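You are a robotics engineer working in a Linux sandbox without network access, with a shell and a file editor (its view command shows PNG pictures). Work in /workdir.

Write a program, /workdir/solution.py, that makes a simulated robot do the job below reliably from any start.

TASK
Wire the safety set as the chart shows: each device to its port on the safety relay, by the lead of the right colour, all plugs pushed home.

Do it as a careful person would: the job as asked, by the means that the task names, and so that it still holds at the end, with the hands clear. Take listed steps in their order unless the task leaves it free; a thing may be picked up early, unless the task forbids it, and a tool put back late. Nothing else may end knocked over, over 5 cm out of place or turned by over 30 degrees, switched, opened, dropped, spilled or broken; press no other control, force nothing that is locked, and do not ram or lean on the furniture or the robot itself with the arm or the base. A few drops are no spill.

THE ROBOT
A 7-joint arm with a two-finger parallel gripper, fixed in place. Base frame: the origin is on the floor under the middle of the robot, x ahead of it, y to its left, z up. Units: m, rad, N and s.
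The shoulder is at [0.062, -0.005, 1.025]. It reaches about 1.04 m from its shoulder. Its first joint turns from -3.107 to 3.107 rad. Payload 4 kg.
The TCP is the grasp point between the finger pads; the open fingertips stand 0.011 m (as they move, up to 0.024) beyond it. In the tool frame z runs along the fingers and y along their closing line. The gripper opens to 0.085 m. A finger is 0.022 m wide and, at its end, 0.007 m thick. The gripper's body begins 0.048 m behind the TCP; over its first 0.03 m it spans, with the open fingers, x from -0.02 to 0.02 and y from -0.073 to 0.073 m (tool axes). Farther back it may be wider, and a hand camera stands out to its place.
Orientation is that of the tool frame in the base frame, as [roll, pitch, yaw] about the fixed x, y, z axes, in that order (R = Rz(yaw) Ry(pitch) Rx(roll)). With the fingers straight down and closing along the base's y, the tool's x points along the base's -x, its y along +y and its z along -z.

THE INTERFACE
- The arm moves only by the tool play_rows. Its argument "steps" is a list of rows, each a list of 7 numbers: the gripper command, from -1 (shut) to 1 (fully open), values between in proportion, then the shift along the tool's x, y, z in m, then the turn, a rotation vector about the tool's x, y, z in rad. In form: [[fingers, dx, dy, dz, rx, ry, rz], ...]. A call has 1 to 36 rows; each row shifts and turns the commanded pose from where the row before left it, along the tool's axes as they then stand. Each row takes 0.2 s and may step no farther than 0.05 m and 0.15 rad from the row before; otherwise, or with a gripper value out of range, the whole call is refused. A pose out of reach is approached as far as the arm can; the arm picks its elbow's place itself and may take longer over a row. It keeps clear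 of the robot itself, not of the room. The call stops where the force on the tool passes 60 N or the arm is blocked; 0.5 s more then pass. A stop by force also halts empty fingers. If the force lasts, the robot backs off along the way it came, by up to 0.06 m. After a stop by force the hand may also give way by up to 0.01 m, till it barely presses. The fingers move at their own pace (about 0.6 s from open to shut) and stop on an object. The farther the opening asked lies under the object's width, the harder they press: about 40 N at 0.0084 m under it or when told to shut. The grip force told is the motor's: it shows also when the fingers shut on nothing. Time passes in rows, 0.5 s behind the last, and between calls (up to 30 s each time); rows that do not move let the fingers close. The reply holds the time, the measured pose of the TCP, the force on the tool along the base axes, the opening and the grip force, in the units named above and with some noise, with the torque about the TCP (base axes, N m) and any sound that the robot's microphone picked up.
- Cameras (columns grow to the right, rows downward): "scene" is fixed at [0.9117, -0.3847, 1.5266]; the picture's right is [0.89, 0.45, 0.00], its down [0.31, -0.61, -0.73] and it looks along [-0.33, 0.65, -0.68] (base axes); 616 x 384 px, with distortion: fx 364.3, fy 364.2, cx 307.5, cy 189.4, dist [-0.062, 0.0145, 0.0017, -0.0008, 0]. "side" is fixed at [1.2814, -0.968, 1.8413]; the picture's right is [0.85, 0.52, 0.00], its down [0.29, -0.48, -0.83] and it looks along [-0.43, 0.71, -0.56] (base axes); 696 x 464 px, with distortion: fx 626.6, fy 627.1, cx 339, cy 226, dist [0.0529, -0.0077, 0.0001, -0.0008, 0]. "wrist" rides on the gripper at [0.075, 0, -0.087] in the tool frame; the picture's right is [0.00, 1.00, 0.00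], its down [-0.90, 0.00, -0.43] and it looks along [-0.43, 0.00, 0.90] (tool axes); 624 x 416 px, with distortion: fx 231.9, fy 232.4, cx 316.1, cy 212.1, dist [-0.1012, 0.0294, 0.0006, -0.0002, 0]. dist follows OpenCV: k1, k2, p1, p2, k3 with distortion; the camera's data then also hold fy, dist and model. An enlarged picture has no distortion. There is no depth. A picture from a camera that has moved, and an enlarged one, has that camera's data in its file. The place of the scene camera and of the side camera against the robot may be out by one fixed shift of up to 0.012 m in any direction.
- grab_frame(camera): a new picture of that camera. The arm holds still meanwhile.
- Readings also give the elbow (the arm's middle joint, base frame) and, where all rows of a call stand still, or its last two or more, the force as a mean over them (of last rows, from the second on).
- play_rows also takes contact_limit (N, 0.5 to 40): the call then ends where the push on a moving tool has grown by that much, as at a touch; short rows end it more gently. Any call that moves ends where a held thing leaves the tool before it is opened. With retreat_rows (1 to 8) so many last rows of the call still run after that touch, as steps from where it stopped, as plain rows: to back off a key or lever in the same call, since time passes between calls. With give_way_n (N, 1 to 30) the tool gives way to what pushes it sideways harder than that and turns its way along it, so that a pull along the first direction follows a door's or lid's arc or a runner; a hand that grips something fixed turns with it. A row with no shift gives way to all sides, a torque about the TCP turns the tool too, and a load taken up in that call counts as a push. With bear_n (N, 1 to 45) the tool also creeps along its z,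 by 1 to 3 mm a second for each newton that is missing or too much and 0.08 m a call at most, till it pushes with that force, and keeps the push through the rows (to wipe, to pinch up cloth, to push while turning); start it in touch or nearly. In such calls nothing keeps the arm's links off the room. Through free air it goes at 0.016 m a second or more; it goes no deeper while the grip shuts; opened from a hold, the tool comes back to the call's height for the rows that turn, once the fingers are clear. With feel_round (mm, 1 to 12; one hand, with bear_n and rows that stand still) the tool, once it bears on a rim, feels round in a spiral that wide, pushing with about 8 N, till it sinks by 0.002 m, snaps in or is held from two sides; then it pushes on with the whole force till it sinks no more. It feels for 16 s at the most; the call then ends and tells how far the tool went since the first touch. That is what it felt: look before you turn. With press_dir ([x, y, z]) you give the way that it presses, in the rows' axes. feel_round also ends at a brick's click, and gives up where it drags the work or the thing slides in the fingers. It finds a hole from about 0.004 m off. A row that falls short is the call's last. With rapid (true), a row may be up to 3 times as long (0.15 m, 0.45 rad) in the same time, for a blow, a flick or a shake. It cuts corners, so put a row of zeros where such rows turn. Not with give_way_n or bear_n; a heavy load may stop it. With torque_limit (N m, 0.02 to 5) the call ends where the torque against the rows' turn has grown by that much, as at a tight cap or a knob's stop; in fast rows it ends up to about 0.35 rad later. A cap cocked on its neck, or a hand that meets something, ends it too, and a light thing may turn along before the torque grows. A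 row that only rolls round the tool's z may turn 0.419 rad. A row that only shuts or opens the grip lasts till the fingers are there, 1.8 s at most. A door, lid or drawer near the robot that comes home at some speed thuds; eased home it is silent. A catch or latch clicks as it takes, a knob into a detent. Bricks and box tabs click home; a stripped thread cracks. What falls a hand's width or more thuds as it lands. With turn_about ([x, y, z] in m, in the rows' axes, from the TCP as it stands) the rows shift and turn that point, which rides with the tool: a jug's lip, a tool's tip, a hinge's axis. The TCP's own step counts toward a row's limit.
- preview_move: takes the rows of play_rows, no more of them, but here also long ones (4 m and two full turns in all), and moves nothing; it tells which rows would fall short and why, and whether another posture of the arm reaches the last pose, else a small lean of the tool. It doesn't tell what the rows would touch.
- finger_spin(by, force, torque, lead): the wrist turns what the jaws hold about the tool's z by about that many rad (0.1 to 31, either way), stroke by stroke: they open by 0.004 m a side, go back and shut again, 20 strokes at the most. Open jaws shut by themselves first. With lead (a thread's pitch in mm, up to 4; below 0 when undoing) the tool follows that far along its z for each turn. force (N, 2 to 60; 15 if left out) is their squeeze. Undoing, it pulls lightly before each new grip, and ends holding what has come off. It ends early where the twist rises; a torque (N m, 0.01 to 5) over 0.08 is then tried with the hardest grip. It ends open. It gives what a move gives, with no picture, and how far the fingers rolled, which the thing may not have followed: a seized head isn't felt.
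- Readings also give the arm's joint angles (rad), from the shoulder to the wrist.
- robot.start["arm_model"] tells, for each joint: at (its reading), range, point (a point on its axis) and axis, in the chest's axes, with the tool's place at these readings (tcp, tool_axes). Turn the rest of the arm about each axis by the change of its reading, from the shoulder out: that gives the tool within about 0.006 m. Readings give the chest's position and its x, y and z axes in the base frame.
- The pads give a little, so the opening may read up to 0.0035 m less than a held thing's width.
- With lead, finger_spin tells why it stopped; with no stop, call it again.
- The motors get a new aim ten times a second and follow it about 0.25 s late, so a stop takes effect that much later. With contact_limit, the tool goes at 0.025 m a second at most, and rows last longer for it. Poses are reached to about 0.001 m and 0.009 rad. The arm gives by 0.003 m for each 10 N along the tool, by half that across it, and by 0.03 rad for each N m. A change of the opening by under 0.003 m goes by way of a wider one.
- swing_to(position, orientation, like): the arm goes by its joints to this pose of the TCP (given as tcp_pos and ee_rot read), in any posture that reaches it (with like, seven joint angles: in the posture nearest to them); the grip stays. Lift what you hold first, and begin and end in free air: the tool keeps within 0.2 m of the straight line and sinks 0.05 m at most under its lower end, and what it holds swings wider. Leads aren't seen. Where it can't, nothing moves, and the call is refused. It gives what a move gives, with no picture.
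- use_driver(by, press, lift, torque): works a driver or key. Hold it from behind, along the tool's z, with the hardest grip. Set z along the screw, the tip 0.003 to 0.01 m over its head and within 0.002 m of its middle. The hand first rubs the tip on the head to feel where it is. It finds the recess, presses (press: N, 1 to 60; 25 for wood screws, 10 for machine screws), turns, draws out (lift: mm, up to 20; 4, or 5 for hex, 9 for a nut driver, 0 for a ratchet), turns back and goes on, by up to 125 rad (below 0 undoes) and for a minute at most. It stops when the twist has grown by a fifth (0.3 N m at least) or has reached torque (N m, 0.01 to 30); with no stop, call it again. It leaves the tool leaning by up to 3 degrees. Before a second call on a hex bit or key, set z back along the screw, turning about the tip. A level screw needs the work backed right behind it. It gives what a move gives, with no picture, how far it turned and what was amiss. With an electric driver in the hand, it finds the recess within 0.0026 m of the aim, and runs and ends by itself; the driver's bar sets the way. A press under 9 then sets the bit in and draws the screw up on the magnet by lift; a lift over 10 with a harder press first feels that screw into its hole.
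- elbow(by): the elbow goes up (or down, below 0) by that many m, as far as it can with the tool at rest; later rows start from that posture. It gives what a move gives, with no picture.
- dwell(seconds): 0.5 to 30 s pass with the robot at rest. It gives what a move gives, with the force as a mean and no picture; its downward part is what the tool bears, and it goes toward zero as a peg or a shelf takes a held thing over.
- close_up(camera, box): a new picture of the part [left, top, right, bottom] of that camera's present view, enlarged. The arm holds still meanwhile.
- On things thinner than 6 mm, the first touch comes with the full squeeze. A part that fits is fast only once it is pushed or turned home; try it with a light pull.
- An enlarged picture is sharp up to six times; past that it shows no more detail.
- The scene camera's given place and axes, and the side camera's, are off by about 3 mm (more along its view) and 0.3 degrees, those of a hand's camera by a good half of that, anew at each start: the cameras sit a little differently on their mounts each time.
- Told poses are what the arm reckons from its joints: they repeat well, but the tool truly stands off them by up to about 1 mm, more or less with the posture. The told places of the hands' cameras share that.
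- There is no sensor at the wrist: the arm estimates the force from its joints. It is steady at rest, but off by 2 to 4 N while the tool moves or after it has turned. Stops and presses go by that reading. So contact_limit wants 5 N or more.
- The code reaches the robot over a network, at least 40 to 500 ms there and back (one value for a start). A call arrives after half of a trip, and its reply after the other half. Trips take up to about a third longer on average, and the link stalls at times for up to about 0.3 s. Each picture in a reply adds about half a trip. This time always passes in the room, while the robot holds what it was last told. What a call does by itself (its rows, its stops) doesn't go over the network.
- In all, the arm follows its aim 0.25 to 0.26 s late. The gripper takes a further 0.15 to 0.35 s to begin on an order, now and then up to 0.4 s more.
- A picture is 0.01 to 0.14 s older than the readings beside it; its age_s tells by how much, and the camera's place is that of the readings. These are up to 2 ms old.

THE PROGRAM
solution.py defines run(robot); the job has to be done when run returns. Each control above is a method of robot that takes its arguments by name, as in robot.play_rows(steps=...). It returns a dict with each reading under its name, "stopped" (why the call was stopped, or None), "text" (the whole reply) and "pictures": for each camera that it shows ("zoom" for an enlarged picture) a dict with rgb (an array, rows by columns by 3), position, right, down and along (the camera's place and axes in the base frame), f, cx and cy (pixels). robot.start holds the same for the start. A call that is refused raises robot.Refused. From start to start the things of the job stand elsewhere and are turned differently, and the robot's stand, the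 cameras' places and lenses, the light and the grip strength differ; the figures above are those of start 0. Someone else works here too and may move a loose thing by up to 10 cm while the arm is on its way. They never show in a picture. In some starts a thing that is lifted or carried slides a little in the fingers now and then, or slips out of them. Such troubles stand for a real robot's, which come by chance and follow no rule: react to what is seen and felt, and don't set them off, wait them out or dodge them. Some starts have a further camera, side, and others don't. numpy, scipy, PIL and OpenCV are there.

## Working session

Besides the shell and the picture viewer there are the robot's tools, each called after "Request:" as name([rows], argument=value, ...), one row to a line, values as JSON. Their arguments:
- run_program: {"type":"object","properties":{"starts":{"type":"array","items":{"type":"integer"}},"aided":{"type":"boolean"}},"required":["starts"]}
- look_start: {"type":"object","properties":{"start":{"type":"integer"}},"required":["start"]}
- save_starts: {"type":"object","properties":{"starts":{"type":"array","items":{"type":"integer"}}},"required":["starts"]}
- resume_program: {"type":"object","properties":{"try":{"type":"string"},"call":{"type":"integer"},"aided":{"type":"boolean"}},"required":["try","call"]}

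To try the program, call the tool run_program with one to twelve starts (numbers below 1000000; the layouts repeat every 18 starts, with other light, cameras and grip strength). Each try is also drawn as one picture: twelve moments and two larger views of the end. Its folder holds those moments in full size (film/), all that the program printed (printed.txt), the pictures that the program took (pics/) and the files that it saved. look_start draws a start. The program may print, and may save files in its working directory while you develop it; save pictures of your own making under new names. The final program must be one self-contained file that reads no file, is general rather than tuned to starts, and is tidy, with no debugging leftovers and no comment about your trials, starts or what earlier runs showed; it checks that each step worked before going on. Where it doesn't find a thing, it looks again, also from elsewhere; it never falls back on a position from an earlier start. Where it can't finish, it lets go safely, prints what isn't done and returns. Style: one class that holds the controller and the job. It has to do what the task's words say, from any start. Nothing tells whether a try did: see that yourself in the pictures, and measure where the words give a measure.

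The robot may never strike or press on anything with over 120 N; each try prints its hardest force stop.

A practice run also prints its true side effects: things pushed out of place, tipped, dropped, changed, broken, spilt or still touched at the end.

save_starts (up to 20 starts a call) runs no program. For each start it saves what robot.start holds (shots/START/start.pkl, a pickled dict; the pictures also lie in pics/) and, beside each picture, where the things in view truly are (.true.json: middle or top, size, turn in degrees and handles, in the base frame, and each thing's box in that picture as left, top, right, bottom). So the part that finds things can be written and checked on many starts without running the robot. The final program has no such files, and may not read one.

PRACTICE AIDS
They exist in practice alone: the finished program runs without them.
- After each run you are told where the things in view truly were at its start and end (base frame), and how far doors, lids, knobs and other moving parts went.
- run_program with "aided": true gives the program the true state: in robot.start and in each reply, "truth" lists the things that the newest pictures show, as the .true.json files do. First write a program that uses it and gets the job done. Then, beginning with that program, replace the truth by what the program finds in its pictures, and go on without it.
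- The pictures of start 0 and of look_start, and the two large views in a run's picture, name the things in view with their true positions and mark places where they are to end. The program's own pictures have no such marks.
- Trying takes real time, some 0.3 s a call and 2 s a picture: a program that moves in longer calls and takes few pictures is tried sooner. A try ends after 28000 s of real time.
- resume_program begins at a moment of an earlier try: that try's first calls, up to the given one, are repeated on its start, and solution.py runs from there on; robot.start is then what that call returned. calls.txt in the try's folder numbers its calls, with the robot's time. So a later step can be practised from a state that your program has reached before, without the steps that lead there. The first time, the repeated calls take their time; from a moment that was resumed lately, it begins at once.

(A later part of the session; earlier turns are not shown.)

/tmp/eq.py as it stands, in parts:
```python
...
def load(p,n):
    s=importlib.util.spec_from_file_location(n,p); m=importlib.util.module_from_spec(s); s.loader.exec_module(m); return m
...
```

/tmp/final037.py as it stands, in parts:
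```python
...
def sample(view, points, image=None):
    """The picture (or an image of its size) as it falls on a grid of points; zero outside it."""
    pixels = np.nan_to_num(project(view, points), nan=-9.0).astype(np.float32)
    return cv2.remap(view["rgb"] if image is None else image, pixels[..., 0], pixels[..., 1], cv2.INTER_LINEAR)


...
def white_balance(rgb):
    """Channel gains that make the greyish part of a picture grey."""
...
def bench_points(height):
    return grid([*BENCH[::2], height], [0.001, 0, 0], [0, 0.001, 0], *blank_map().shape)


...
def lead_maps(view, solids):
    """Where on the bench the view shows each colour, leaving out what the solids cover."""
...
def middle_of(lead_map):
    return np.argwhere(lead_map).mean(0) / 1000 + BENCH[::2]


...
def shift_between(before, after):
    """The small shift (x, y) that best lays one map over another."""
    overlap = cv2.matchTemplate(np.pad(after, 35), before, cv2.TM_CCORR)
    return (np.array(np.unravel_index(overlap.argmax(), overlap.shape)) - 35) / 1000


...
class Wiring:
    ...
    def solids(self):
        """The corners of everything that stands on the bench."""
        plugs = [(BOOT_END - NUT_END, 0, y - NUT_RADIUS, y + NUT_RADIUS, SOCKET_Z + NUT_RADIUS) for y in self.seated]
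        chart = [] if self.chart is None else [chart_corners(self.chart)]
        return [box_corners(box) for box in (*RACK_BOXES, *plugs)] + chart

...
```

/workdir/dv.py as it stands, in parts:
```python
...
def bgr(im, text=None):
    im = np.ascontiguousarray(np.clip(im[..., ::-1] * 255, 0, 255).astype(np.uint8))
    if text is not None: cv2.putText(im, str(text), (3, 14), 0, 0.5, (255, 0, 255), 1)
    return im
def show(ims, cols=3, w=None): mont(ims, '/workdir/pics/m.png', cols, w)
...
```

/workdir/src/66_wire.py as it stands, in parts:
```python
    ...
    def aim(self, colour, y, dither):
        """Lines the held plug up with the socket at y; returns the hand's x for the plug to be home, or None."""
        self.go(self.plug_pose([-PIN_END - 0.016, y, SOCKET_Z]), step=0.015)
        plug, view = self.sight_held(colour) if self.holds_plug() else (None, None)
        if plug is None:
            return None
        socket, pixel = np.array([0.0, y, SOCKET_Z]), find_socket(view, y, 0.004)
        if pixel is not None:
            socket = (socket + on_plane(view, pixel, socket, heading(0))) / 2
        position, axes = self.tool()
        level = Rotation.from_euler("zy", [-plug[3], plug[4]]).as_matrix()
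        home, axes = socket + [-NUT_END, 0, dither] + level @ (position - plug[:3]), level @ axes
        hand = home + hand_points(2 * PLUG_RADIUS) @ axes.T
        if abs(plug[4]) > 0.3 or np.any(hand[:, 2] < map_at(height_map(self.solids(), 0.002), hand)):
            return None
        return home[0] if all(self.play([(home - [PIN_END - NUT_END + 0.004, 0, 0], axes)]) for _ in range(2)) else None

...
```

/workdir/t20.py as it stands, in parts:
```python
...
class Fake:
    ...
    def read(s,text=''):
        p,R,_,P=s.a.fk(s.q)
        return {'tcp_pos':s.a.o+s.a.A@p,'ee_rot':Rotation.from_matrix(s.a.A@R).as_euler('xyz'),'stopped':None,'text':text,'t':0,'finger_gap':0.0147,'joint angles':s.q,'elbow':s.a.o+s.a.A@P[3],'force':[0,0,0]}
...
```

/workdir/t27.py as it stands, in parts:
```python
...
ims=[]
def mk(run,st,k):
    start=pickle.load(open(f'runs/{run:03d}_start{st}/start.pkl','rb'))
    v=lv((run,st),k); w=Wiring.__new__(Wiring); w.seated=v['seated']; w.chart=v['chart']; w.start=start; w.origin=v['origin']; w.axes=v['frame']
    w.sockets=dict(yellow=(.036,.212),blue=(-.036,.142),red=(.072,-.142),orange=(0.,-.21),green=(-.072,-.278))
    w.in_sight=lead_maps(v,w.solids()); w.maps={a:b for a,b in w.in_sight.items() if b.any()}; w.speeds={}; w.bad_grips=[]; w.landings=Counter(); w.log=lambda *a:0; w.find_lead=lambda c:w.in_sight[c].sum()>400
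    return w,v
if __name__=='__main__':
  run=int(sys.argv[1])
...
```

View /workdir/pics/m.png

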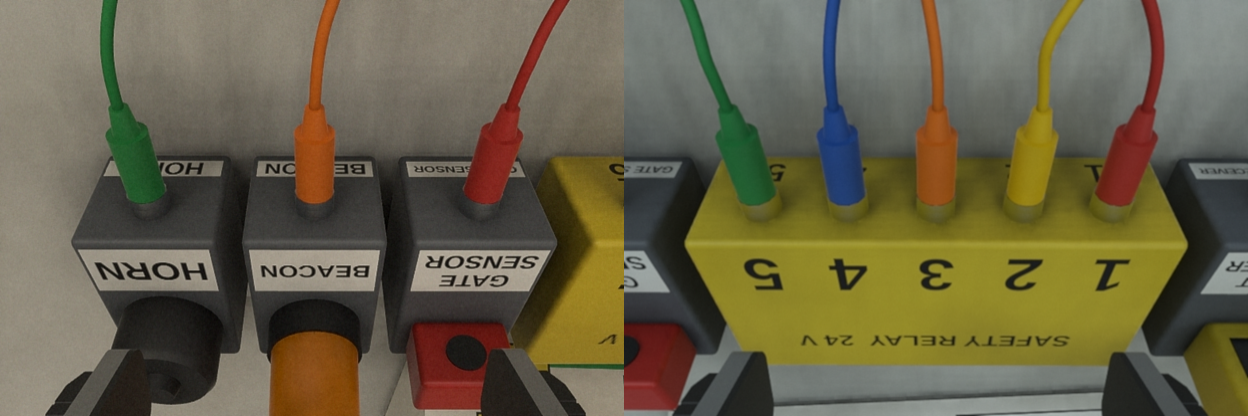

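View /workdir/runs/037_start411/film.png

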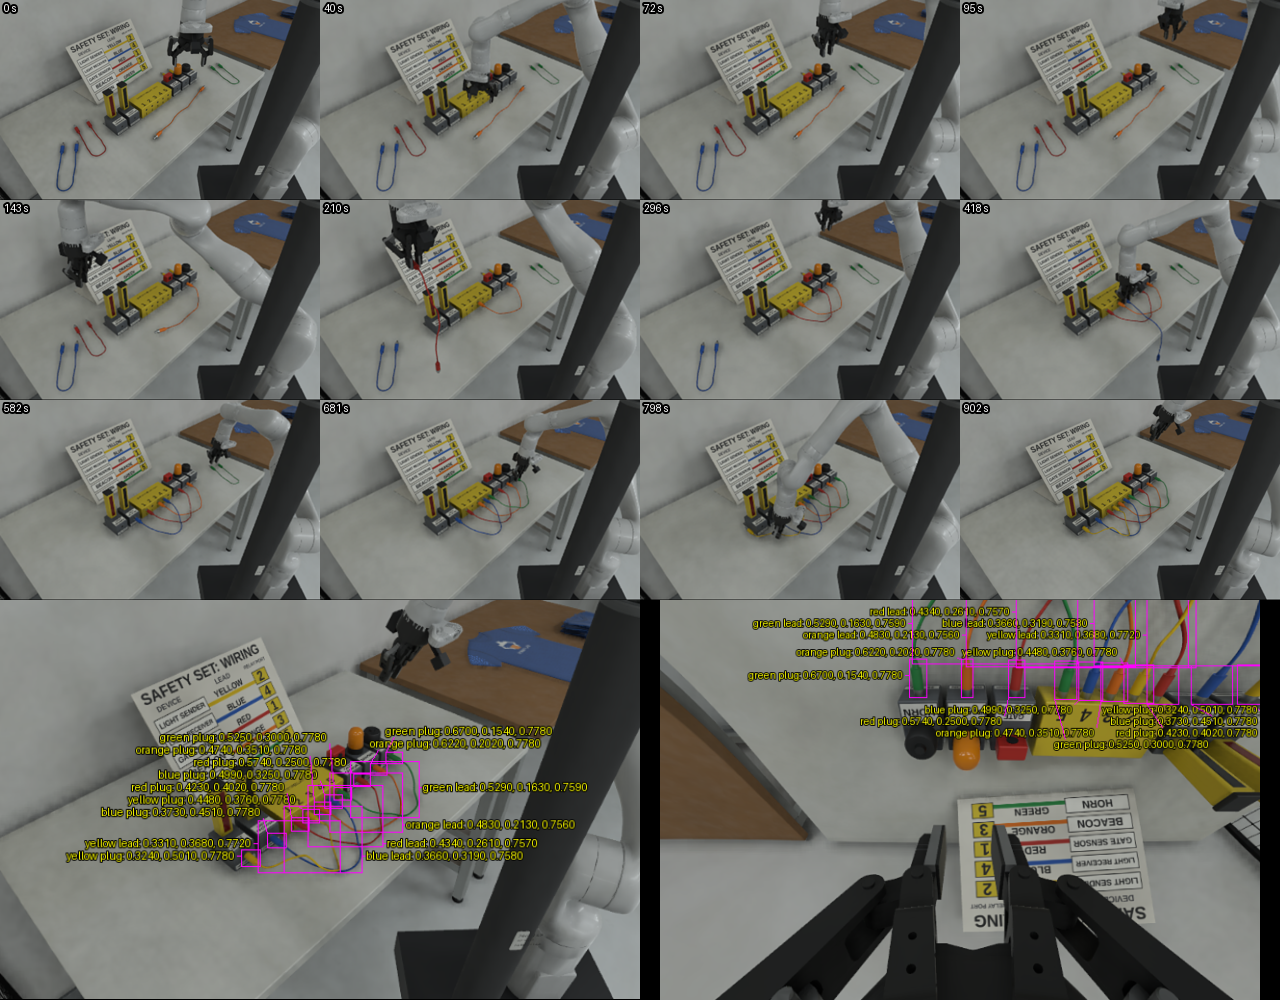

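```bash
cd /workdir && cat > fin.py <<'E'
# views of a run of the final build, in the frame of a DEV run of the same layout
from t27 import *
import json
def fviews(run,st,ref):
    w,v0=mk(*ref,20); d=f'runs/{run:03d}_start{st}/pics'
    gains=None
    for f in sorted(glob.glob(d+'/*_wrist.json')):
        j=json.load(open(f)); rgb=cv2.imread(f[:-4]+'png')[...,::-1]
        if gains is None: gains=white_balance(rgb)
        v={k:j[k] for k in ('f','fy','cx','cy','dist') if k in j}; v['rgb']=(rgb*(gains/255)).astype(np.float32)
        v['eye']=(np.array(j['position'])-w.origin)@w.axes; v['axes']=np.array([j[k] for k in ('right','down','along')])@w.axes
        yield w,int(f.split('/')[-1][:3]),v,j
if __name__=='__main__':
    run,st,rr,rs,a,b=map(int,sys.argv[1:7]); c=sys.argv[7]; last=None; ims=[]
    for w,k,v,j in fviews(run,st,(rr,rs)):
        if a<=k<=b:
            m=lead_maps(v,w.solids())[c]
            print(k,np.round(v['eye'],2),m.sum(),np.round(middle_of(m),3) if m.any() else None, None if last is None or not m.any() else shift_between(last,m)); last=m
            if m.sum()>300:
                im=np.ascontiguousarray(bgr(sample(v,bench_points(0.006)))[::-1,::-1]); cv2.putText(im,str(k),(3,60),0,2,(255,0,255),3); ims.append(im)
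    show(ims[:24],4,320)
E
cat runs/037_start411/pics/$(ls runs/037_start411/pics | grep wrist.json | head -1) | head -c 600; echo; grep -n "dwell" runs/037_start411/calls.txt | tr '\n' ' '; python3 fin.py 37 411 36 375 270 520 yellow
```

```text
{"position": [0.2668, 0.2579, 1.1642], "right": [-0.0002, 1.0, 0.0018], "down": [0.9028, -0.0006, 0.43], "along": [0.43, 0.0017, -0.9028], "f": 231.9, "cx": 316.1, "cy": 212.1, "fy": 232.4, "dist": [-0.1012, 0.0294, 0.0006, -0.0002, 0], "model": "radial", "age_s": 0.044}
42:42 73.6 s dwell 46:46 78.1 s dwell 50:50 84.8 s dwell 54:54 91.0 s dwell 77:77 137.0 s dwell 81:81 143.1 s dwell 85:85 148.5 s dwell 105:105 183.8 s dwell 109:109 190.5 s dwell 113:113 193.9 s dwell 136:136 244.6 s dwell 140:140 251.1 s dwell 144:144 255.5 s dwell 164:164 290.5 s dwell 168:168 297.3 s dwell 172:172 304.0 s dwell 195:195 353.3 s dwell 199:199 358.1 s dwell 221:221 406.3 s dwell 225:225 411.9 s dwell 247:247 458.2 s dwell 251:251 462.5 s dwell 274:274 503.0 s dwell 278:278 506.2 s dwell 295:295 546.5 s dwell 299:299 551.4 s dwell 304:304 557.5 s dwell 308:308 564.0 s dwell 312:312 572.2 s dwell 316:316 575.6 s dwell 340:340 633.8 s dwell 344:344 640.9 s dwell 370:370 691.3 s dwell 374:374 694.9 s dwell 393:393 740.9 s dwell 397:397 743.8 s dwell 420:420 789.0 s dwell 446:446 854.0 s dwell 287 [-0.02 -0.22  0.38] 1992 [ 0.128 -0.286] None
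289 [-0.02 -0.22  0.38] 1981 [ 0.127 -0.287] [0. 0.]
291 [-0.13  0.    0.4 ] 643 [ 0.155 -0.216] [ 0.001 -0.001]
293 [-0.13  0.    0.4 ] 635 [ 0.155 -0.216] [0. 0.]
316 [-0.02 -0.22  0.38] 2046 [ 0.127 -0.287] [0.    0.001]
318 [-0.02 -0.22  0.38] 2042 [ 0.127 -0.287] [0. 0.]
320 [-0.02 -0.22  0.38] 1998 [ 0.127 -0.287] [0. 0.]
322 [-0.02 -0.22  0.38] 2018 [ 0.127 -0.287] [0. 0.]
338 [-0.19  0.3   0.4 ] 3482 [-0.167  0.451] [-0.015 -0.01 ]
340 [-0.19  0.3   0.4 ] 3618 [-0.162  0.471] [0.011 0.035]
342 [-0.2   0.43  0.4 ] 1086 [-0.122  0.53 ] [ 0.035 -0.035]
345 [-0.2   0.43  0.4 ] 1052 [-0.135  0.533] [-0.009  0.008]
348 [-0.19  0.47  0.4 ] 1046 [-0.164  0.542] [-0.019  0.012]
350 [-0.19  0.47  0.4 ] 1049 [-0.174  0.548] [-0.005  0.006]
352 [-0.22  0.48  0.4 ] 722 [-0.18   0.565] [-0.007  0.019]
354 [-0.22  0.48  0.4 ] 723 [-0.18   0.565] [0. 0.]
356 [-0.15 -0.39  0.39] 0 None None
358 [-0.15 -0.38  0.39] 0 None None
360 [-0.15 -0.39  0.39] 0 None None
362 [-0.15 -0.39  0.39] 0 None None
386 [-0.23  0.5   0.4 ] 708 [-0.18   0.565] [-0.035 -0.035]
388 [-0.23  0.5   0.4 ] 715 [-0.18   0.565] [0. 0.]
390 [-0.13 -0.15  0.4 ] 0 None None
392 [-0.13 -0.15  0.4 ] 0 None None
418 [-0.23  0.5   0.4 ] 731 [-0.18   0.565] [-0.035 -0.035]
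420 [-0.23  0.5   0.4 ] 715 [-0.18   0.565] [0. 0.]
422 [-0.29  0.5   0.4 ] 758 [-0.181  0.565] [-0.001  0.   ]
424 [-0.29  0.5   0.4 ] 751 [-0.181  0.565] [0. 0.]
442 [-0.19  0.28  0.4 ] 468 [-0.218  0.383] [-0.025 -0.031]
444 [-0.19  0.28  0.4 ] 466 [-0.218  0.384] [0. 0.]
446 [-0.2  0.3  0.4] 457 [-0.218  0.383] [ 0.    -0.001]
448 [-0.2  0.3  0.4] 455 [-0.218  0.383] [0. 0.]
470 [-0.07  0.1   0.4 ] 2525 [-0.071  0.119] [-0.003 -0.027]
472 [-0.07  0.1   0.4 ] 2524 [-0.071  0.119] [0. 0.]
498 [-0.16  0.2   0.4 ] 3225 [-0.101  0.132] [-0.001 -0.009]
500 [-0.16  0.2   0.4 ] 3233 [-0.101  0.131] [0. 0.]
```

View /workdir/pics/m.png

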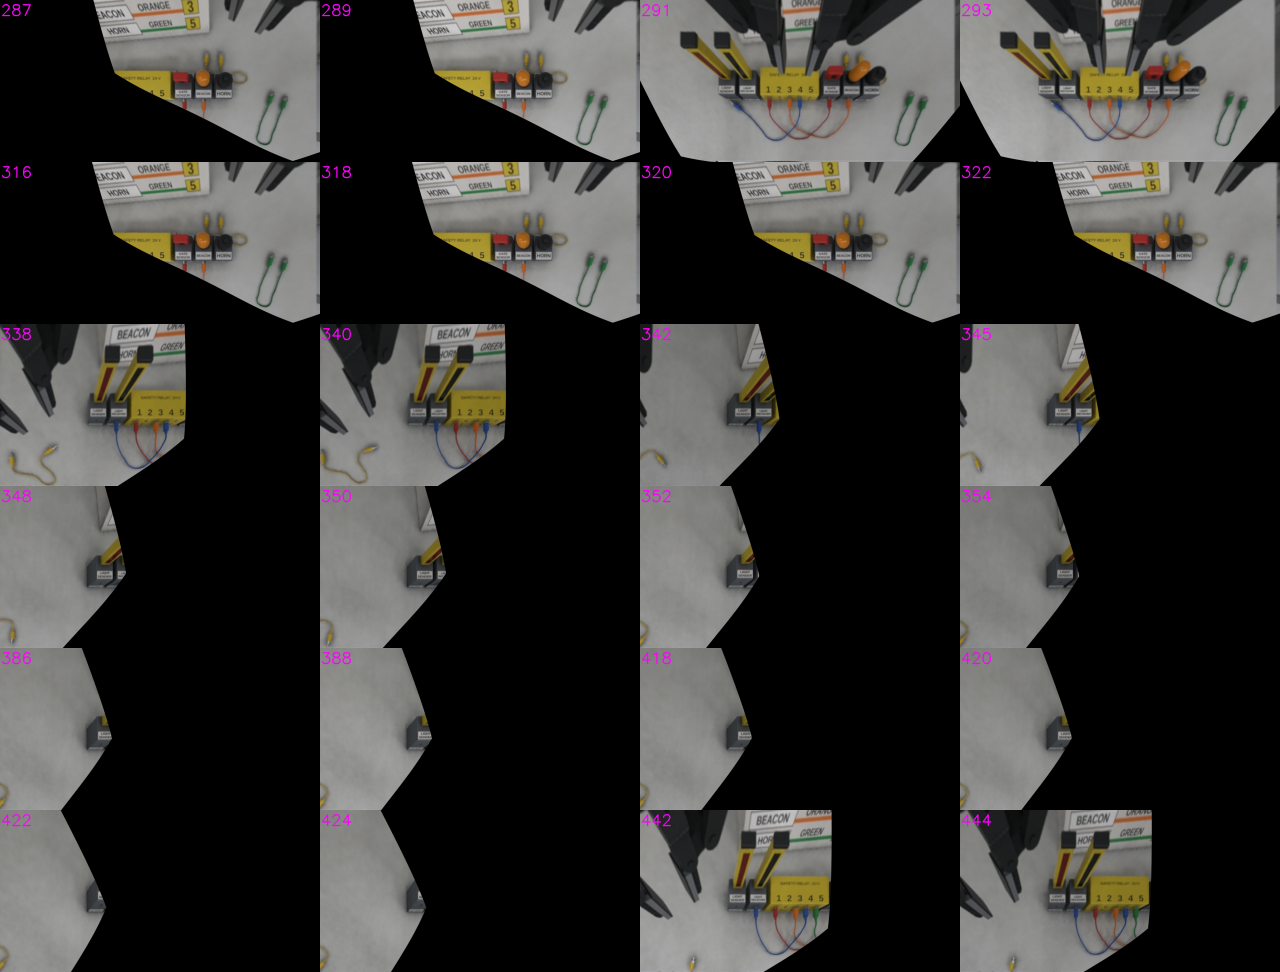

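```bash
cd /workdir && python3 - <<'E'
import cv2,numpy as np,glob
ims=[]
for k in (338,340,342,348,352,386,422,442):
    im=cv2.imread(f'runs/037_start411/pics/{k}_wrist.png'); cv2.putText(im,str(k),(3,30),0,1,(255,0,255),2); ims.append(cv2.resize(im,(400,267)))
cv2.imwrite('pics/m2.png',np.vstack([np.hstack(ims[:4]),np.hstack(ims[4:])]))
E
sed -n 276,318p runs/037_start411/calls.txt | tr '\n' ';'
```

```text
276 504.6 s play_rows;277 504.7 s grab_frame;278 506.2 s dwell;279 506.3 s grab_frame;280 509.2 s play_rows;281 511.5 s play_rows;282 511.6 s close_up;283 513.1 s play_rows;284 514.7 s play_rows;285 517.2 s play_rows;286 522.6 s play_rows;287 531.4 s play_rows;288 536.0 s play_rows;289 537.8 s play_rows;290 539.5 s play_rows;291 540.9 s play_rows;292 542.7 s play_rows;293 544.8 s play_rows;294 544.9 s grab_frame;295 546.5 s dwell;296 546.6 s grab_frame;297 549.8 s play_rows;298 549.8 s grab_frame;299 551.4 s dwell;300 551.5 s grab_frame;301 554.4 s play_rows;302 555.8 s elbow;303 555.9 s grab_frame;304 557.5 s dwell;305 557.6 s grab_frame;306 562.4 s play_rows;307 562.5 s grab_frame;308 564.0 s dwell;309 564.1 s grab_frame;310 570.6 s play_rows;311 570.6 s grab_frame;312 572.2 s dwell;313 572.3 s grab_frame;314 573.9 s play_rows;315 573.9 s grab_frame;316 575.6 s dwell;317 575.6 s grab_frame;318 579.6 s play_rows;
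```

View /workdir/pics/m2.png

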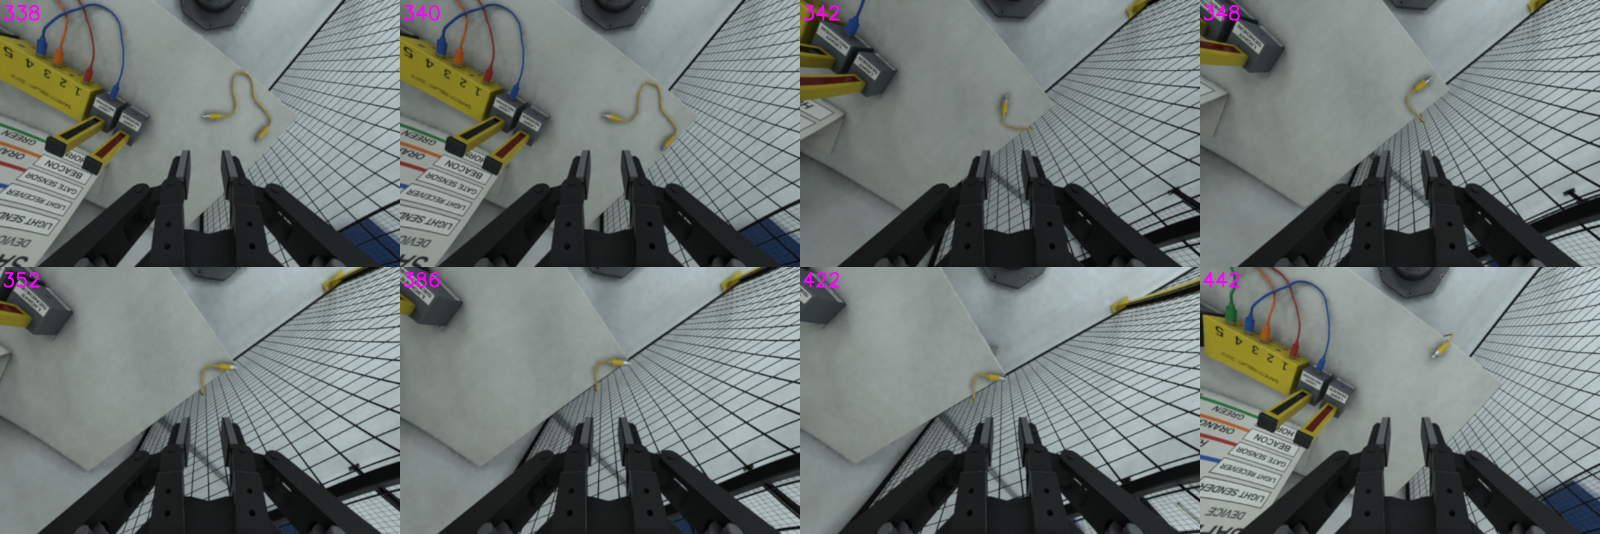

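```bash
cd /workdir && cat > t39.py <<'E'
import glob,re
rows=[]; parks=[]
for d in sorted(glob.glob('runs/02[6-9]_start*')+glob.glob('runs/03[0-6]_start*')):
    try: L=open(d+'/log.txt').read().splitlines()
    except: continue
    st=int(d.split('start')[1])
    for n,l in enumerate(L):
        if l.startswith('pick'):
            nums=[float(x) for x in re.findall(r'-?\d+\.?\d*(?:e-?\d+)?',l)]
            if len(nums)<10: continue
            tilt,tail=nums[6],nums[9]; gaps=[]; res='?'; nxt=None
            for m,k in enumerate(L[n+1:]):
                if k.startswith('  stroke'): gaps.append(float(k.split()[1]))
                if k.startswith(('first','second')): res=k.split()[0]; break
                if k.startswith('  missed'): res='missed'; break
                if k.startswith('park'): res='park'; nxt=n+1+m; break
                if k.startswith(('STEP','END')): res='none'; break
            if tail>0: rows.append((tail,tilt,sum(g<0.0125 for g in gaps),len(gaps),res,d[5:8],st,l.split()[2]))
            if res=='park' and tail<0:
                w=[k for k in L[nxt:] if k.startswith('watch')][:1]; p=[k for k in L[nxt:] if k.startswith('pick')][:1]
                sp=re.findall(r"'(\w+)': array\(\[([^\]]*)",w[0]) if w else ''
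                parks.append((d[5:8],st,st%18,l.split()[2],tilt,tail,' '.join(L[nxt].split()[3:]),[(a,[round(float(x)*1000) for x in b.split(',')]) for a,b in sp]))
for r in sorted(rows): print(r, end=' ; ') if r[0]>0.075 or r[4] not in('first','second') else 0
print(); print(len(rows),'reels', sum(r[4] in('first','second') for r in rows))
for p in parks: print(*p)
E
python3 t39.py
```

```text
(0.044, 0.0, 0, 0, 'missed', '030', 224, 'blue') ; (0.044, 0.4, 0, 0, 'missed', '030', 224, 'yellow') ; (0.044, 0.4, 0, 0, 'missed', '030', 224, 'yellow') ; (0.045, 0.0, 0, 0, 'missed', '033', 267, 'yellow') ; (0.045, 0.0, 0, 0, 'missed', '035', 306, 'red') ; (0.045, 0.0, 0, 0, 'none', '035', 321, 'yellow') ; (0.045, 0.0, 1, 1, 'missed', '035', 303, 'yellow') ; (0.05, 0.0, 0, 0, 'none', '035', 303, 'yellow') ; (0.05, 0.0, 6, 6, 'park', '036', 357, 'yellow') ; (0.054, 0.2, 0, 0, 'none', '035', 278, 'blue') ; (0.054, 0.2, 0, 0, 'none', '035', 303, 'yellow') ; (0.055, 0.0, 0, 0, 'missed', '035', 288, 'red') ; (0.055, 0.0, 5, 6, 'missed', '026', 105, 'yellow') ; (0.059, 0.0, 0, 0, 'none', '033', 242, 'green') ; (0.059, 0.0, 0, 0, 'none', '035', 303, 'yellow') ; (0.059, 0.0, 1, 1, 'missed', '030', 224, 'blue') ; (0.059, 0.0, 5, 7, 'missed', '035', 332, 'green') ; (0.059, 0.0, 6, 6, 'park', '033', 250, 'green') ; (0.059, 0.3, 0, 0, 'missed', '030', 224, 'yellow') ; (0.059, 0.4, 0, 0, 'none', '035', 278, 'blue') ; (0.059, 0.4, 6, 6, 'park', '026', 57, 'green') ; (0.06, 0.0, 0, 0, 'none', '035', 278, 'blue') ; (0.06, 0.3, 0, 0, 'missed', '030', 224, 'yellow') ; (0.06, 0.4, 0, 0, '?', '030', 224, 'yellow') ; (0.064, 0.0, 0, 0, 'missed', '030', 224, 'blue') ; (0.064, 0.0, 7, 7, 'park', '033', 242, 'green') ; (0.064, 0.0, 7, 7, 'park', '036', 334, 'red') ; (0.064, 0.3, 0, 0, 'none', '035', 278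, 'blue') ; (0.064, 0.3, 6, 6, 'park', '026', 80, 'yellow') ; (0.064, 0.4, 6, 6, 'park', '026', 54, 'green') ; (0.069, 0.4, 0, 0, 'missed', '030', 224, 'yellow') ; (0.07, 0.1, 0, 0, 'none', '035', 278, 'blue') ; (0.079, 0.0, 2, 3, 'second', '035', 286, 'yellow') ; (0.079, 0.0, 2, 4, 'second', '030', 221, 'yellow') ; (0.079, 0.0, 3, 5, 'second', '028', 73, 'blue') ; (0.079, 0.2, 7, 7, 'park', '026', 80, 'green') ; (0.079, 0.4, 0, 0, 'none', '035', 278, 'blue') ; (0.08, 0.0, 7, 7, 'park', '026', 56, 'green') ; (0.084, 0.0, 1, 3, 'second', '030', 228, 'blue') ; (0.084, 0.0, 2, 3, 'second', '033', 236, 'blue') ; (0.084, 0.0, 2, 3, 'second', '035', 273, 'blue') ; (0.084, 0.0, 2, 4, 'second', '026', 54, 'yellow') ; (0.084, 0.0, 2, 4, 'second', '026', 105, 'red') ; (0.084, 0.0, 2, 4, 'second', '028', 116, 'green') ; (0.084, 0.0, 2, 4, 'second', '030', 229, 'blue') ; (0.084, 0.0, 2, 4, 'second', '033', 249, 'blue') ; (0.084, 0.0, 2, 4, 'second', '036', 338, 'green') ; (0.084, 0.0, 2, 11, 'second', '035', 296, 'yellow') ; (0.084, 0.0, 3, 5, 'second', '035', 286, 'blue') ; (0.084, 0.1, 2, 3, 'second', '033', 237, 'green') ; (0.084, 0.4, 0, 0, 'none', '035', 278, 'blue') ; (0.085, 0.0, 8, 8, 'park', '030', 223, 'red') ; (0.089, 0.0, 1, 2, 'first', '026', 80, 'yellow') ; (0.089, 0.0, 2, 4, 'second', '026', 87, 'blue') ; (0.089, 0.0, 2, 4, 'second', '033', 237, 'yellow') ; (0.089, 0.0, 2, 4, 'second', '035', 303, 'blue') ; (0.089, 0.0, 2, 4, 'second', '035', 306, 'yellow') ; (0.089, 0.0, 2, 4, 'second', '036', 368, 'blue') ; (0.089, 0.0, 3, 5, 'second', '030', 229, 'green') ; (0.089, 0.2, 8, 8, 'park', '026', 72, 'green') ; (0.089, 0.4, 2, 4, 'second', '033', 236, 'green') ; (0.094, 0.0, 2, 3, 'second', '035', 314, 'yellow') ; (0.094, 0.0, 2, 4, 'second', '035', 273, 'green') ; (0.094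, 0.0, 3, 5, 'second', '028', 141, 'blue') ; (0.094, 0.1, 2, 3, 'second', '036', 357, 'red') ; (0.094, 0.1, 2, 4, 'second', '028', 88, 'green') ; (0.099, 0.0, 2, 4, 'second', '028', 75, 'green') ; (0.099, 0.0, 2, 4, 'second', '030', 216, 'green') ; (0.099, 0.0, 2, 4, 'second', '033', 236, 'red') ; (0.099, 0.0, 2, 4, 'second', '036', 350, 'green') ; (0.099, 0.0, 3, 5, 'second', '026', 56, 'red') ; (0.099, 0.0, 3, 5, 'second', '026', 56, 'yellow') ; (0.099, 0.1, 2, 4, 'second', '033', 240, 'red') ; (0.099, 0.1, 2, 4, 'second', '035', 303, 'green') ; (0.099, 0.1, 7, 8, 'park', '036', 342, 'blue') ; (0.099, 0.3, 8, 8, 'park', '036', 350, 'yellow') ; (0.104, 0.0, 2, 4, 'second', '028', 123, 'green') ; (0.104, 0.0, 2, 4, 'second', '028', 123, 'red') ; (0.104, 0.0, 2, 4, 'second', '030', 225, 'red') ; (0.104, 0.0, 2, 4, 'second', '030', 228, 'green') ; (0.104, 0.0, 2, 4, 'second', '033', 267, 'red') ; (0.104, 0.0, 2, 4, 'second', '035', 278, 'green') ; (0.104, 0.0, 2, 5, 'second', '030', 222, 'red') ; (0.104, 0.1, 3, 5, 'second', '028', 141, 'green') ; (0.105, 0.2, 0, 0, 'none', '035', 278, 'blue') ; (0.109, 0.0, 3, 4, 'second', '028', 75, 'red') ; (0.109, 0.0, 3, 5, 'second', '030', 228, 'yellow') ; (0.109, 0.2, 3, 5, 'second', '026', 57, 'yellow') ; (0.114, 0.0, 3, 4, 'second', '035', 285, 'red') ; (0.114, 0.0, 3, 5, 'second', '033', 249, 'red') ; (0.115, 0.3, 0, 0, 'missed', '030', 224, 'yellow') ; (0.119, 0.0, 3, 4, 'second', '030', 220, 'green') ; (0.119, 0.0, 3, 5, 'second', '026', 57, 'blue') ; (0.119, 0.0, 3, 5, 'second', '030', 220, 'red') ; (0.119, 0.0, 3, 5, 'second', '030', 231, 'red') ; (0.119, 0.0, 4, 6, 'second', '026', 55, 'green') ; (0.119, 0.0, 5, 9, 'second', '036', 357, 'orange') ; (0.119, 0.0, 9, 9, 'none', '028', 73, 'red') ; (0.119, 0.0, 9, 9, 'park', '035',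 278, 'blue') ; (0.119, 0.2, 0, 0, 'none', '035', 278, 'blue') ; (0.119, 0.4, 6, 7, 'first', '036', 368, 'yellow') ; (0.12, 0.4, 5, 12, 'first', '036', 386, 'yellow') ; (0.124, 0.0, 0, 0, 'missed', '030', 224, 'yellow') ; (0.124, 0.0, 3, 4, 'second', '036', 357, 'blue') ; (0.124, 0.0, 3, 5, 'second', '030', 222, 'yellow') ; (0.124, 0.0, 3, 5, 'second', '033', 235, 'yellow') ; (0.124, 0.0, 3, 9, 'second', '028', 74, 'yellow') ; (0.124, 0.1, 3, 4, 'second', '028', 74, 'green') ; (0.124, 0.1, 8, 9, 'first', '030', 222, 'green') ; (0.124, 0.3, 0, 0, 'missed', '030', 224, 'yellow') ; (0.129, 0.0, 3, 4, 'second', '028', 86, 'blue') ; (0.129, 0.0, 3, 5, 'second', '028', 82, 'yellow') ; (0.129, 0.0, 3, 5, 'second', '033', 237, 'blue') ; (0.129, 0.0, 3, 5, 'second', '033', 267, 'green') ; (0.129, 0.0, 3, 6, 'second', '030', 221, 'green') ; (0.129, 0.0, 4, 6, 'second', '035', 288, 'yellow') ; (0.129, 0.0, 10, 10, 'none', '026', 72, 'blue') ; (0.129, 0.2, 10, 10, 'park', '035', 278, 'yellow') ; (0.129, 0.4, 9, 9, 'park', '035', 296, 'green') ; (0.129, 0.4, 10, 10, 'park', '033', 260, 'green') ; (0.134, 0.0, 0, 0, 'missed', '030', 224, 'green') ; (0.134, 0.0, 0, 0, 'missed', '030', 224, 'green') ; (0.134, 0.0, 0, 0, 'none', '035', 278, 'blue') ; (0.134, 0.0, 3, 5, 'second', '036', 350, 'blue') ; (0.134, 0.0, 4, 5, 'second', '030', 216, 'yellow') ; (0.134, 0.0, 5, 7, 'second', '036', 340, 'yellow') ; (0.134, 0.0, 9, 13, 'first', '036', 334, 'blue') ; (0.134, 0.0, 10, 10, 'park', '028', 88, 'red') ; (0.134, 0.3, 10, 10, 'park', '028', 134, 'green') ; (0.139, 0.0, 3, 4, 'second', '030', 225, 'yellow') ; (0.139, 0.0, 3, 5, 'second', '035', 270, 'yellow') ; (0.139, 0.0, 3, 7, 'second', '028', 134, 'yellow') ; (0.139, 0.0, 4, 5, 'second', '033', 250, 'yellow') ; (0.139, 0.0, 4, 5, 'second',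 '035', 285, 'green') ; (0.139, 0.0, 4, 6, 'second', '036', 404, 'green') ; (0.139, 0.0, 4, 7, 'first', '033', 244, 'blue') ; (0.139, 0.0, 5, 6, 'second', '028', 108, 'yellow') ; (0.139, 0.0, 5, 8, 'second', '033', 234, 'yellow') ; (0.14, 0.0, 0, 0, 'none', '035', 278, 'red') ; (0.14, 0.0, 5, 9, 'first', '033', 242, 'green') ; (0.14, 0.0, 10, 10, 'park', '030', 231, 'yellow') ; (0.144, 0.0, 0, 0, 'missed', '030', 224, 'green') ; (0.144, 0.0, 0, 0, 'missed', '035', 270, 'red') ; (0.144, 0.0, 0, 0, 'missed', '035', 278, 'red') ; (0.144, 0.0, 3, 5, 'second', '028', 75, 'yellow') ; (0.144, 0.0, 3, 5, 'second', '036', 338, 'yellow') ; (0.144, 0.0, 3, 6, 'second', '030', 233, 'red') ; (0.144, 0.0, 3, 13, 'second', '036', 375, 'green') ; (0.144, 0.0, 4, 5, 'second', '028', 73, 'yellow') ; (0.144, 0.0, 4, 5, 'second', '028', 82, 'green') ; (0.144, 0.0, 4, 5, 'second', '028', 88, 'yellow') ; (0.144, 0.0, 4, 5, 'second', '033', 240, 'yellow') ; (0.144, 0.0, 4, 6, 'first', '035', 278, 'red') ; (0.144, 0.0, 4, 6, 'second', '028', 86, 'green') ; (0.144, 0.0, 4, 6, 'second', '033', 260, 'yellow') ; (0.144, 0.0, 4, 7, 'second', '033', 249, 'green') ; (0.144, 0.0, 4, 7, 'second', '036', 344, 'green') ; (0.144, 0.0, 5, 6, 'second', '030', 233, 'green') ; (0.144, 0.0, 5, 8, 'second', '035', 288, 'green') ; (0.144, 0.0, 6, 8, 'second', '026', 69, 'green') ; (0.144, 0.0, 8, 10, 'missed', '035', 278, 'blue') ; (0.144, 0.0, 10, 10, 'none', '035', 303, 'red') ; (0.144, 0.0, 10, 10, 'park', '028', 82, 'blue') ; (0.144, 0.0, 11, 11, 'park', '026', 72, 'red') ; (0.144, 0.1, 3, 5, 'second', '033', 234, 'green') ; (0.144, 0.3, 0, 0, 'missed', '030', 224, 'yellow') ; (0.144, 0.4, 0, 0, 'missed', '030', 224, 'green') ; (0.144, 0.4, 6, 6, 'missed', '030', 231, 'green') ; (0.144, 0.4, 11, 11, 'none', '026',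 80, 'green') ; (0.145, 0.4, 0, 0, 'missed', '035', 278, 'red') ; (0.149, 0.0, 0, 0, 'missed', '030', 224, 'green') ; (0.149, 0.0, 0, 0, 'missed', '030', 224, 'green') ; (0.149, 0.0, 3, 5, 'second', '035', 270, 'green') ; (0.149, 0.0, 3, 6, 'second', '030', 220, 'yellow') ; (0.149, 0.0, 3, 11, 'second', '030', 229, 'yellow') ; (0.149, 0.0, 4, 5, 'second', '028', 108, 'green') ; (0.149, 0.0, 4, 5, 'second', '035', 306, 'blue') ; (0.149, 0.0, 4, 5, 'second', '035', 306, 'green') ; (0.149, 0.0, 4, 5, 'second', '035', 321, 'green') ; (0.149, 0.0, 4, 6, 'second', '036', 357, 'green') ; (0.149, 0.0, 4, 6, 'second', '036', 368, 'green') ; (0.149, 0.0, 4, 8, 'second', '033', 237, 'red') ; (0.149, 0.0, 5, 6, 'second', '036', 339, 'green') ; (0.149, 0.0, 5, 6, 'second', '036', 344, 'red') ; (0.149, 0.0, 6, 12, 'missed', '033', 237, 'red') ; (0.149, 0.0, 7, 9, 'second', '030', 228, 'red') ; (0.149, 0.0, 7, 14, 'second', '035', 286, 'green') ; (0.149, 0.0, 8, 11, 'second', '026', 87, 'red') ; (0.149, 0.0, 8, 11, 'second', '026', 105, 'green') ; (0.149, 0.0, 8, 11, 'second', '030', 225, 'green') ; (0.149, 0.1, 3, 5, 'second', '028', 134, 'green') ; (0.149, 0.4, 0, 0, 'missed', '030', 224, 'green') ; (0.149, 0.4, 0, 0, 'none', '035', 278, 'blue') ; (0.149, 0.4, 0, 0, 'none', '035', 278, 'blue') ; (0.15, 0.0, 0, 0, 'missed', '035', 278, 'red') ; (0.15, 0.0, 11, 11, 'park', '033', 249, 'yellow') ; 
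261 reels 183
026 105 15 yellow -0.15 -0.075 [-0.08 0.23] 1.18 1.01 [('yellow', [-2, 4])]
026 54 0 red 0.15 -0.192 [-0.11 0.32] 1.57 0.99 []
026 69 15 yellow 0.45 -0.192 [-0.14 -0.52] 1.18 0.38 []
026 72 0 red 0.15 -0.192 [-0.11 0.32] 1.57 0.99 [('red', [-1, 1])]
026 80 8 red 0.15 -0.192 [-0.155 -0.49 ] 1.18 -0.13 []
026 87 15 yellow -0.3 -0.192 [-0.14 0.41] -1.18 0.35 []
026 98 8 red 0.15 -0.192 [-0.155 -0.49 ] 1.18 -0.13 []
028 108 0 red 0.1 -0.192 [-0.1 0.11] 1.57 1.54 []
028 116 8 red 0.2 -0.192 [-0.1 0.11] 1.57 1.46 []
028 123 15 yellow 0.1 -0.192 [-0.12 0.32] 0.59 1.65 []
028 134 8 red 0.2 -0.192 [-0.1 0.11] 1.57 1.46 []
028 141 15 yellow 0.1 -0.192 [-0.12 0.32] 0.59 1.66 []
028 90 0 red 0.1 -0.192 [-0.1 0.11] 1.57 1.54 []
029 116 8 yellow 0.7 -0.192 [-0.1 0.14] 1.57 1.51 []
030 216 0 red 0.1 -0.192 [-0.1 0.11] 1.57 1.54 []
030 224 8 red 0.2 -0.192 [-0.1 0.11] 1.57 1.46 []
030 231 15 yellow 0.1 -0.192 [-0.1 -0.52] 1.57 1.21 []
030 231 15 green 0.8 -0.189 [-0.1 -0.52] 0.79 1.66 []
033 234 0 red 0.1 -0.192 [-0.1 0.11] 1.57 1.54 []
033 242 8 red 0.2 -0.192 [-0.1 0.11] 1.57 1.46 []
033 242 8 green 0.5 -0.164 [-0.08 -0.52] 1.57 1.25 [('green', [0, 7])]
033 249 15 yellow 0.1 -0.192 [-0.14 0.35] 0.39 1.64 []
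033 260 8 red 0.2 -0.192 [-0.1 0.11] 1.57 1.46 []
033 267 15 yellow 0.1 -0.192 [-0.12 0.32] 0.59 1.66 []
035 270 0 red 0.1 -0.192 [-0.12 0.44] -1.37 1.66 []
035 278 8 red 0.2 -0.192 [-0.14 0.41] -1.57 1.29 []
035 278 8 blue 0.6 -0.192 [-0.14 0.44] -0.39 1.49 [('blue', [6, -3])]
035 285 15 yellow 0.1 -0.192 [-0.14 0.23] 1.57 1.48 []
035 288 0 red 0.1 -0.192 [-0.12 0.44] -1.37 1.66 []
035 296 8 red 0.2 -0.192 [-0.14 0.41] -1.57 1.29 []
035 303 15 yellow 0.1 -0.192 [-0.14 0.23] 1.57 1.48 []
035 303 15 yellow 0.8 -0.024 [-0.14 0.32] 0.0 2.67 [('yellow', [6, -2])]
035 306 0 red 0.1 -0.192 [-0.12 0.44] -1.37 1.65 []
035 314 8 red 0.2 -0.192 [-0.14 0.41] -1.57 1.29 []
035 321 15 yellow 0.1 -0.192 [-0.14 0.23] 1.57 1.48 []
035 321 15 yellow -0.2 -0.169 [-0.12 0.44] -0.39 1.69 []
035 332 8 red 0.2 -0.192 [-0.14 0.41] -1.57 1.29 []
035 332 8 green 0.7 -0.164 [-0.08 -0.52] 1.57 1.27 [('green', [0, 7])]
036 339 15 yellow 0.1 -0.192 [-0.14 0.23] 1.57 1.5 []
036 342 0 red 0.1 -0.192 [-0.12 0.44] -1.37 1.66 []
036 350 8 red 0.2 -0.192 [-0.14 0.41] -1.57 1.29 [('red', [6, -7])]
036 357 15 yellow 0.1 -0.192 [-0.14 0.2 ] 1.57 1.51 [('yellow', [4, 6])]
036 357 15 yellow 0.0 -0.085 [-0.12 0.32] 0.0 2.53 []
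036 368 8 red 0.2 -0.192 [-0.14 0.41] -1.57 1.29 [('red', [-1, -10])]
036 375 15 yellow 0.1 -0.192 [-0.14 0.23] 1.57 1.48 [('yellow', [1, 0])]
036 386 8 green 0.3 -0.169 [-0.12 0.08] 1.57 1.66 []
036 386 8 red 0.2 -0.192 [-0.14 -0.37] -1.57 1.54 [('red', [-3, 8])]
036 404 8 red 0.2 -0.192 [-0.14 0.41] -1.57 1.29 [('red', [-5, -13])]
```

```bash
cd /workdir; for r in 026 028 030 033 035 036; do grep -H -E "^  (lost|not there|regrip)|left the|slipp" runs/${r}_start*/log.txt | sed -E 's/runs\///; s/\/log.txt//; s/ +/ /g' | awk '{print $1,$2,$3,$4}' | cut -c1-60; done | awk '{k=$1" "$2; c[k]++} END{for(k in c) print k,c[k]}' | sort | tr '\n' ';'; echo; cat runs/03[0-6]_start*/log.txt | grep -o -E "(heard: [a-z ,]*|stopped in row [0-9]*: [a-z ]{0,50}|out of reach)" | sed -E 's/row [0-9]*/row/' | sort | uniq -c | sort -rn | head -20
```

```text
026_start69: not 1;028_start108: . 1;028_start108: lost 1;028_start73: not 2;028_start86: regrip 1;030_start221: not 3;030_start231: not 2;033_start237: regrip 1;033_start242: not 2;035_start278: not 25;035_start288: not 1;035_start303: not 3;035_start314: not 1;035_start321: not 2;
    520 heard: snap
     56 heard: pop
     55 stopped in row: the force on the tool changed by as much as was as
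     10 out of reach
      2 heard: snap stops so far
      1 stopped in row: the force on the tool passed its limit at 
```

```bash
cd /workdir && grep -n -B3 -A6 "^  lost" runs/028_start108/log.txt | cut -c1-330; W=330 ./L 28 108 | sed -n 1,30p; for s in 405 406 407 408 409 410 411 412 413 414 415 416; do echo -n "$s:$(grep -c . runs/037_start$s/calls.txt) "; done; sed -n 1,400p runs/037_start405/calls.txt | awk '{print $4}' | sort | uniq -c
```

```text
87-  . 42 205.6 [-0.0933  0.098   0.0335] err [ 0.5 -0.2  0.8] ang [1.16  0.008 0.002] F [ 1.3 -1.1  2. ] gap 0.0127 J [ 0.3  1.  -0.9  1.8 -2.2 -0.9  0.2]
88-second 205.6 orange 0.0
89-  . 42 208.8 [-0.0863  0.0784  0.0946] err [-26.3  78.4  -0.4] ang [ 0.937  0.003 -0.001] F [ 0.7  0.4 -1.5] gap 0.0 J [ 0.3  0.9 -1.   1.7 -2.3 -1.   0.2] stopped in row 13: the held thing left the tool; the commanded pose is now the measured one
90:  lost 208.8 [-0.0863  0.0784  0.0946]
91-  . 42 210.8 [-0.0869  0.0791  0.0945] err [-0.6  0.7 -0.1] ang [ 0.937  0.003 -0.001] F [ 0.4  0.9 -1.3] gap 0.0279 J [ 0.3  0.9 -1.   1.7 -2.3 -1.   0.2]
92-  . 42 212.5 [-0.0866  0.0792  0.1449] err [0.3 0.1 0.4] ang [ 0.937  0.003 -0.001] F [-0.4  0.8 -1. ] gap 0.0279 J [ 0.3  0.8 -1.   1.6 -2.4 -1.1  0.2]
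93-T 43 212.5 y-0.02,-0.31 y-0.05,-0.36 b0.17,0.44 b0.16,0.39 r0.19,0.24 r0.20,0.19 o-0.02,-0.21 o-0.07,0.10 g0.08,-0.44 g0.11,-0.49
94-  . 43 215.4 [-0.0873  0.0778  0.3089] err [-0.7 -1.4 -1.1] ang [ 0.937  0.003 -0.001] F [ 0.6  1.4 -0.7] gap 0.0279 J [ 0.2  0.6 -1.2  1.3 -2.6 -1.5  0.4]
95-  . 43 217.6 [0.0883 0.2256 0.3094] err [ 0.5  0.7 -0.6] ang [0.269 0.146 0.041] F [ 0.4  4.  -4.1] gap 0.0279 J [ 0.9  0.9 -0.9  0.5 -2.4 -1.7 -0.2]
96-watch 45 219.8 [0.14 0.24] ['red', 'blue'] 
 TOUCH
101 orange: pick(-0.10,0.24,1.7 c0.1) #30 first(-0.1 -0.21 1.0 0.0) h0.4 push-0.6
184 orange: pick(-0.09,0.10,1.2 c-1.0) #42 fit0.64 second(0.0) !!208  stopped in row 13: the held thing left the tool; the commanded pose is now the measured o lost 208.8 [-0.0863 0.0784 0.0946]
229 orange: pick(-0.08,0.09,1.3 c-1.0) #52 second(0.0) h1.3 push-0.8
290 red: pick(0.04,0.28,4.8 t0.1 cable-0.192 lie-5.2) park([-0.1 0.11] 1.57 1.54)
360 red: pick(-0.15,0.28,-3.1 c0.1) #76 first(-0.1 -0.142 1.0 0.0) h2.6 push-1.0
452 red: pick(-0.12,0.17,2.0 c1.0) #88 second(0.072) h2.2 push-0.5
518 blue: pick(0.22,0.39,-0.1 t0.4 c1.0) #100 fit0.77 first(-0.1 -0.036 1.0 0.0) h-2. push-0.9
590 blue: pick(-0.09,0.22,1.2 c-0.4) #110 second(0.142) h0.5 push-0.6
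645 yellow: pick(-0.06,-0.35,-0.6 c1.0) #120 first(-0.1 0.036 1.0 0.0) h0.8 push-0.7
704 yellow: pick(-0.09,0.19,0.4 cable0.139 c-1.0) ~~ ~8.4 ~14.9 h2.4 second(0.212) h2.2 push-0.5
771 green: pick(0.08,-0.44,0.5 o22 c-1.0) #137 first(-0.1 -0.072 -1.0 0.0) h0.2 push-0.9
826 green: pick(-0.09,-0.23,5.9 cable0.149 c1.0) ~~ ~8.4 ~14.9 h4. second(-0.278) h4. push-1.4 END 913.8 [] {'orange': (1), 'red': (1), 'blue': (0), 'yellow': (0),
405:489 406:507 407:362 408:434 409:485 410:416 411:480 412:457 413:420 414:487 415:423 416:462      45 close_up
     29 dwell
      6 elbow
     68 grab_frame
    250 play_rows
      2 swing_to
```

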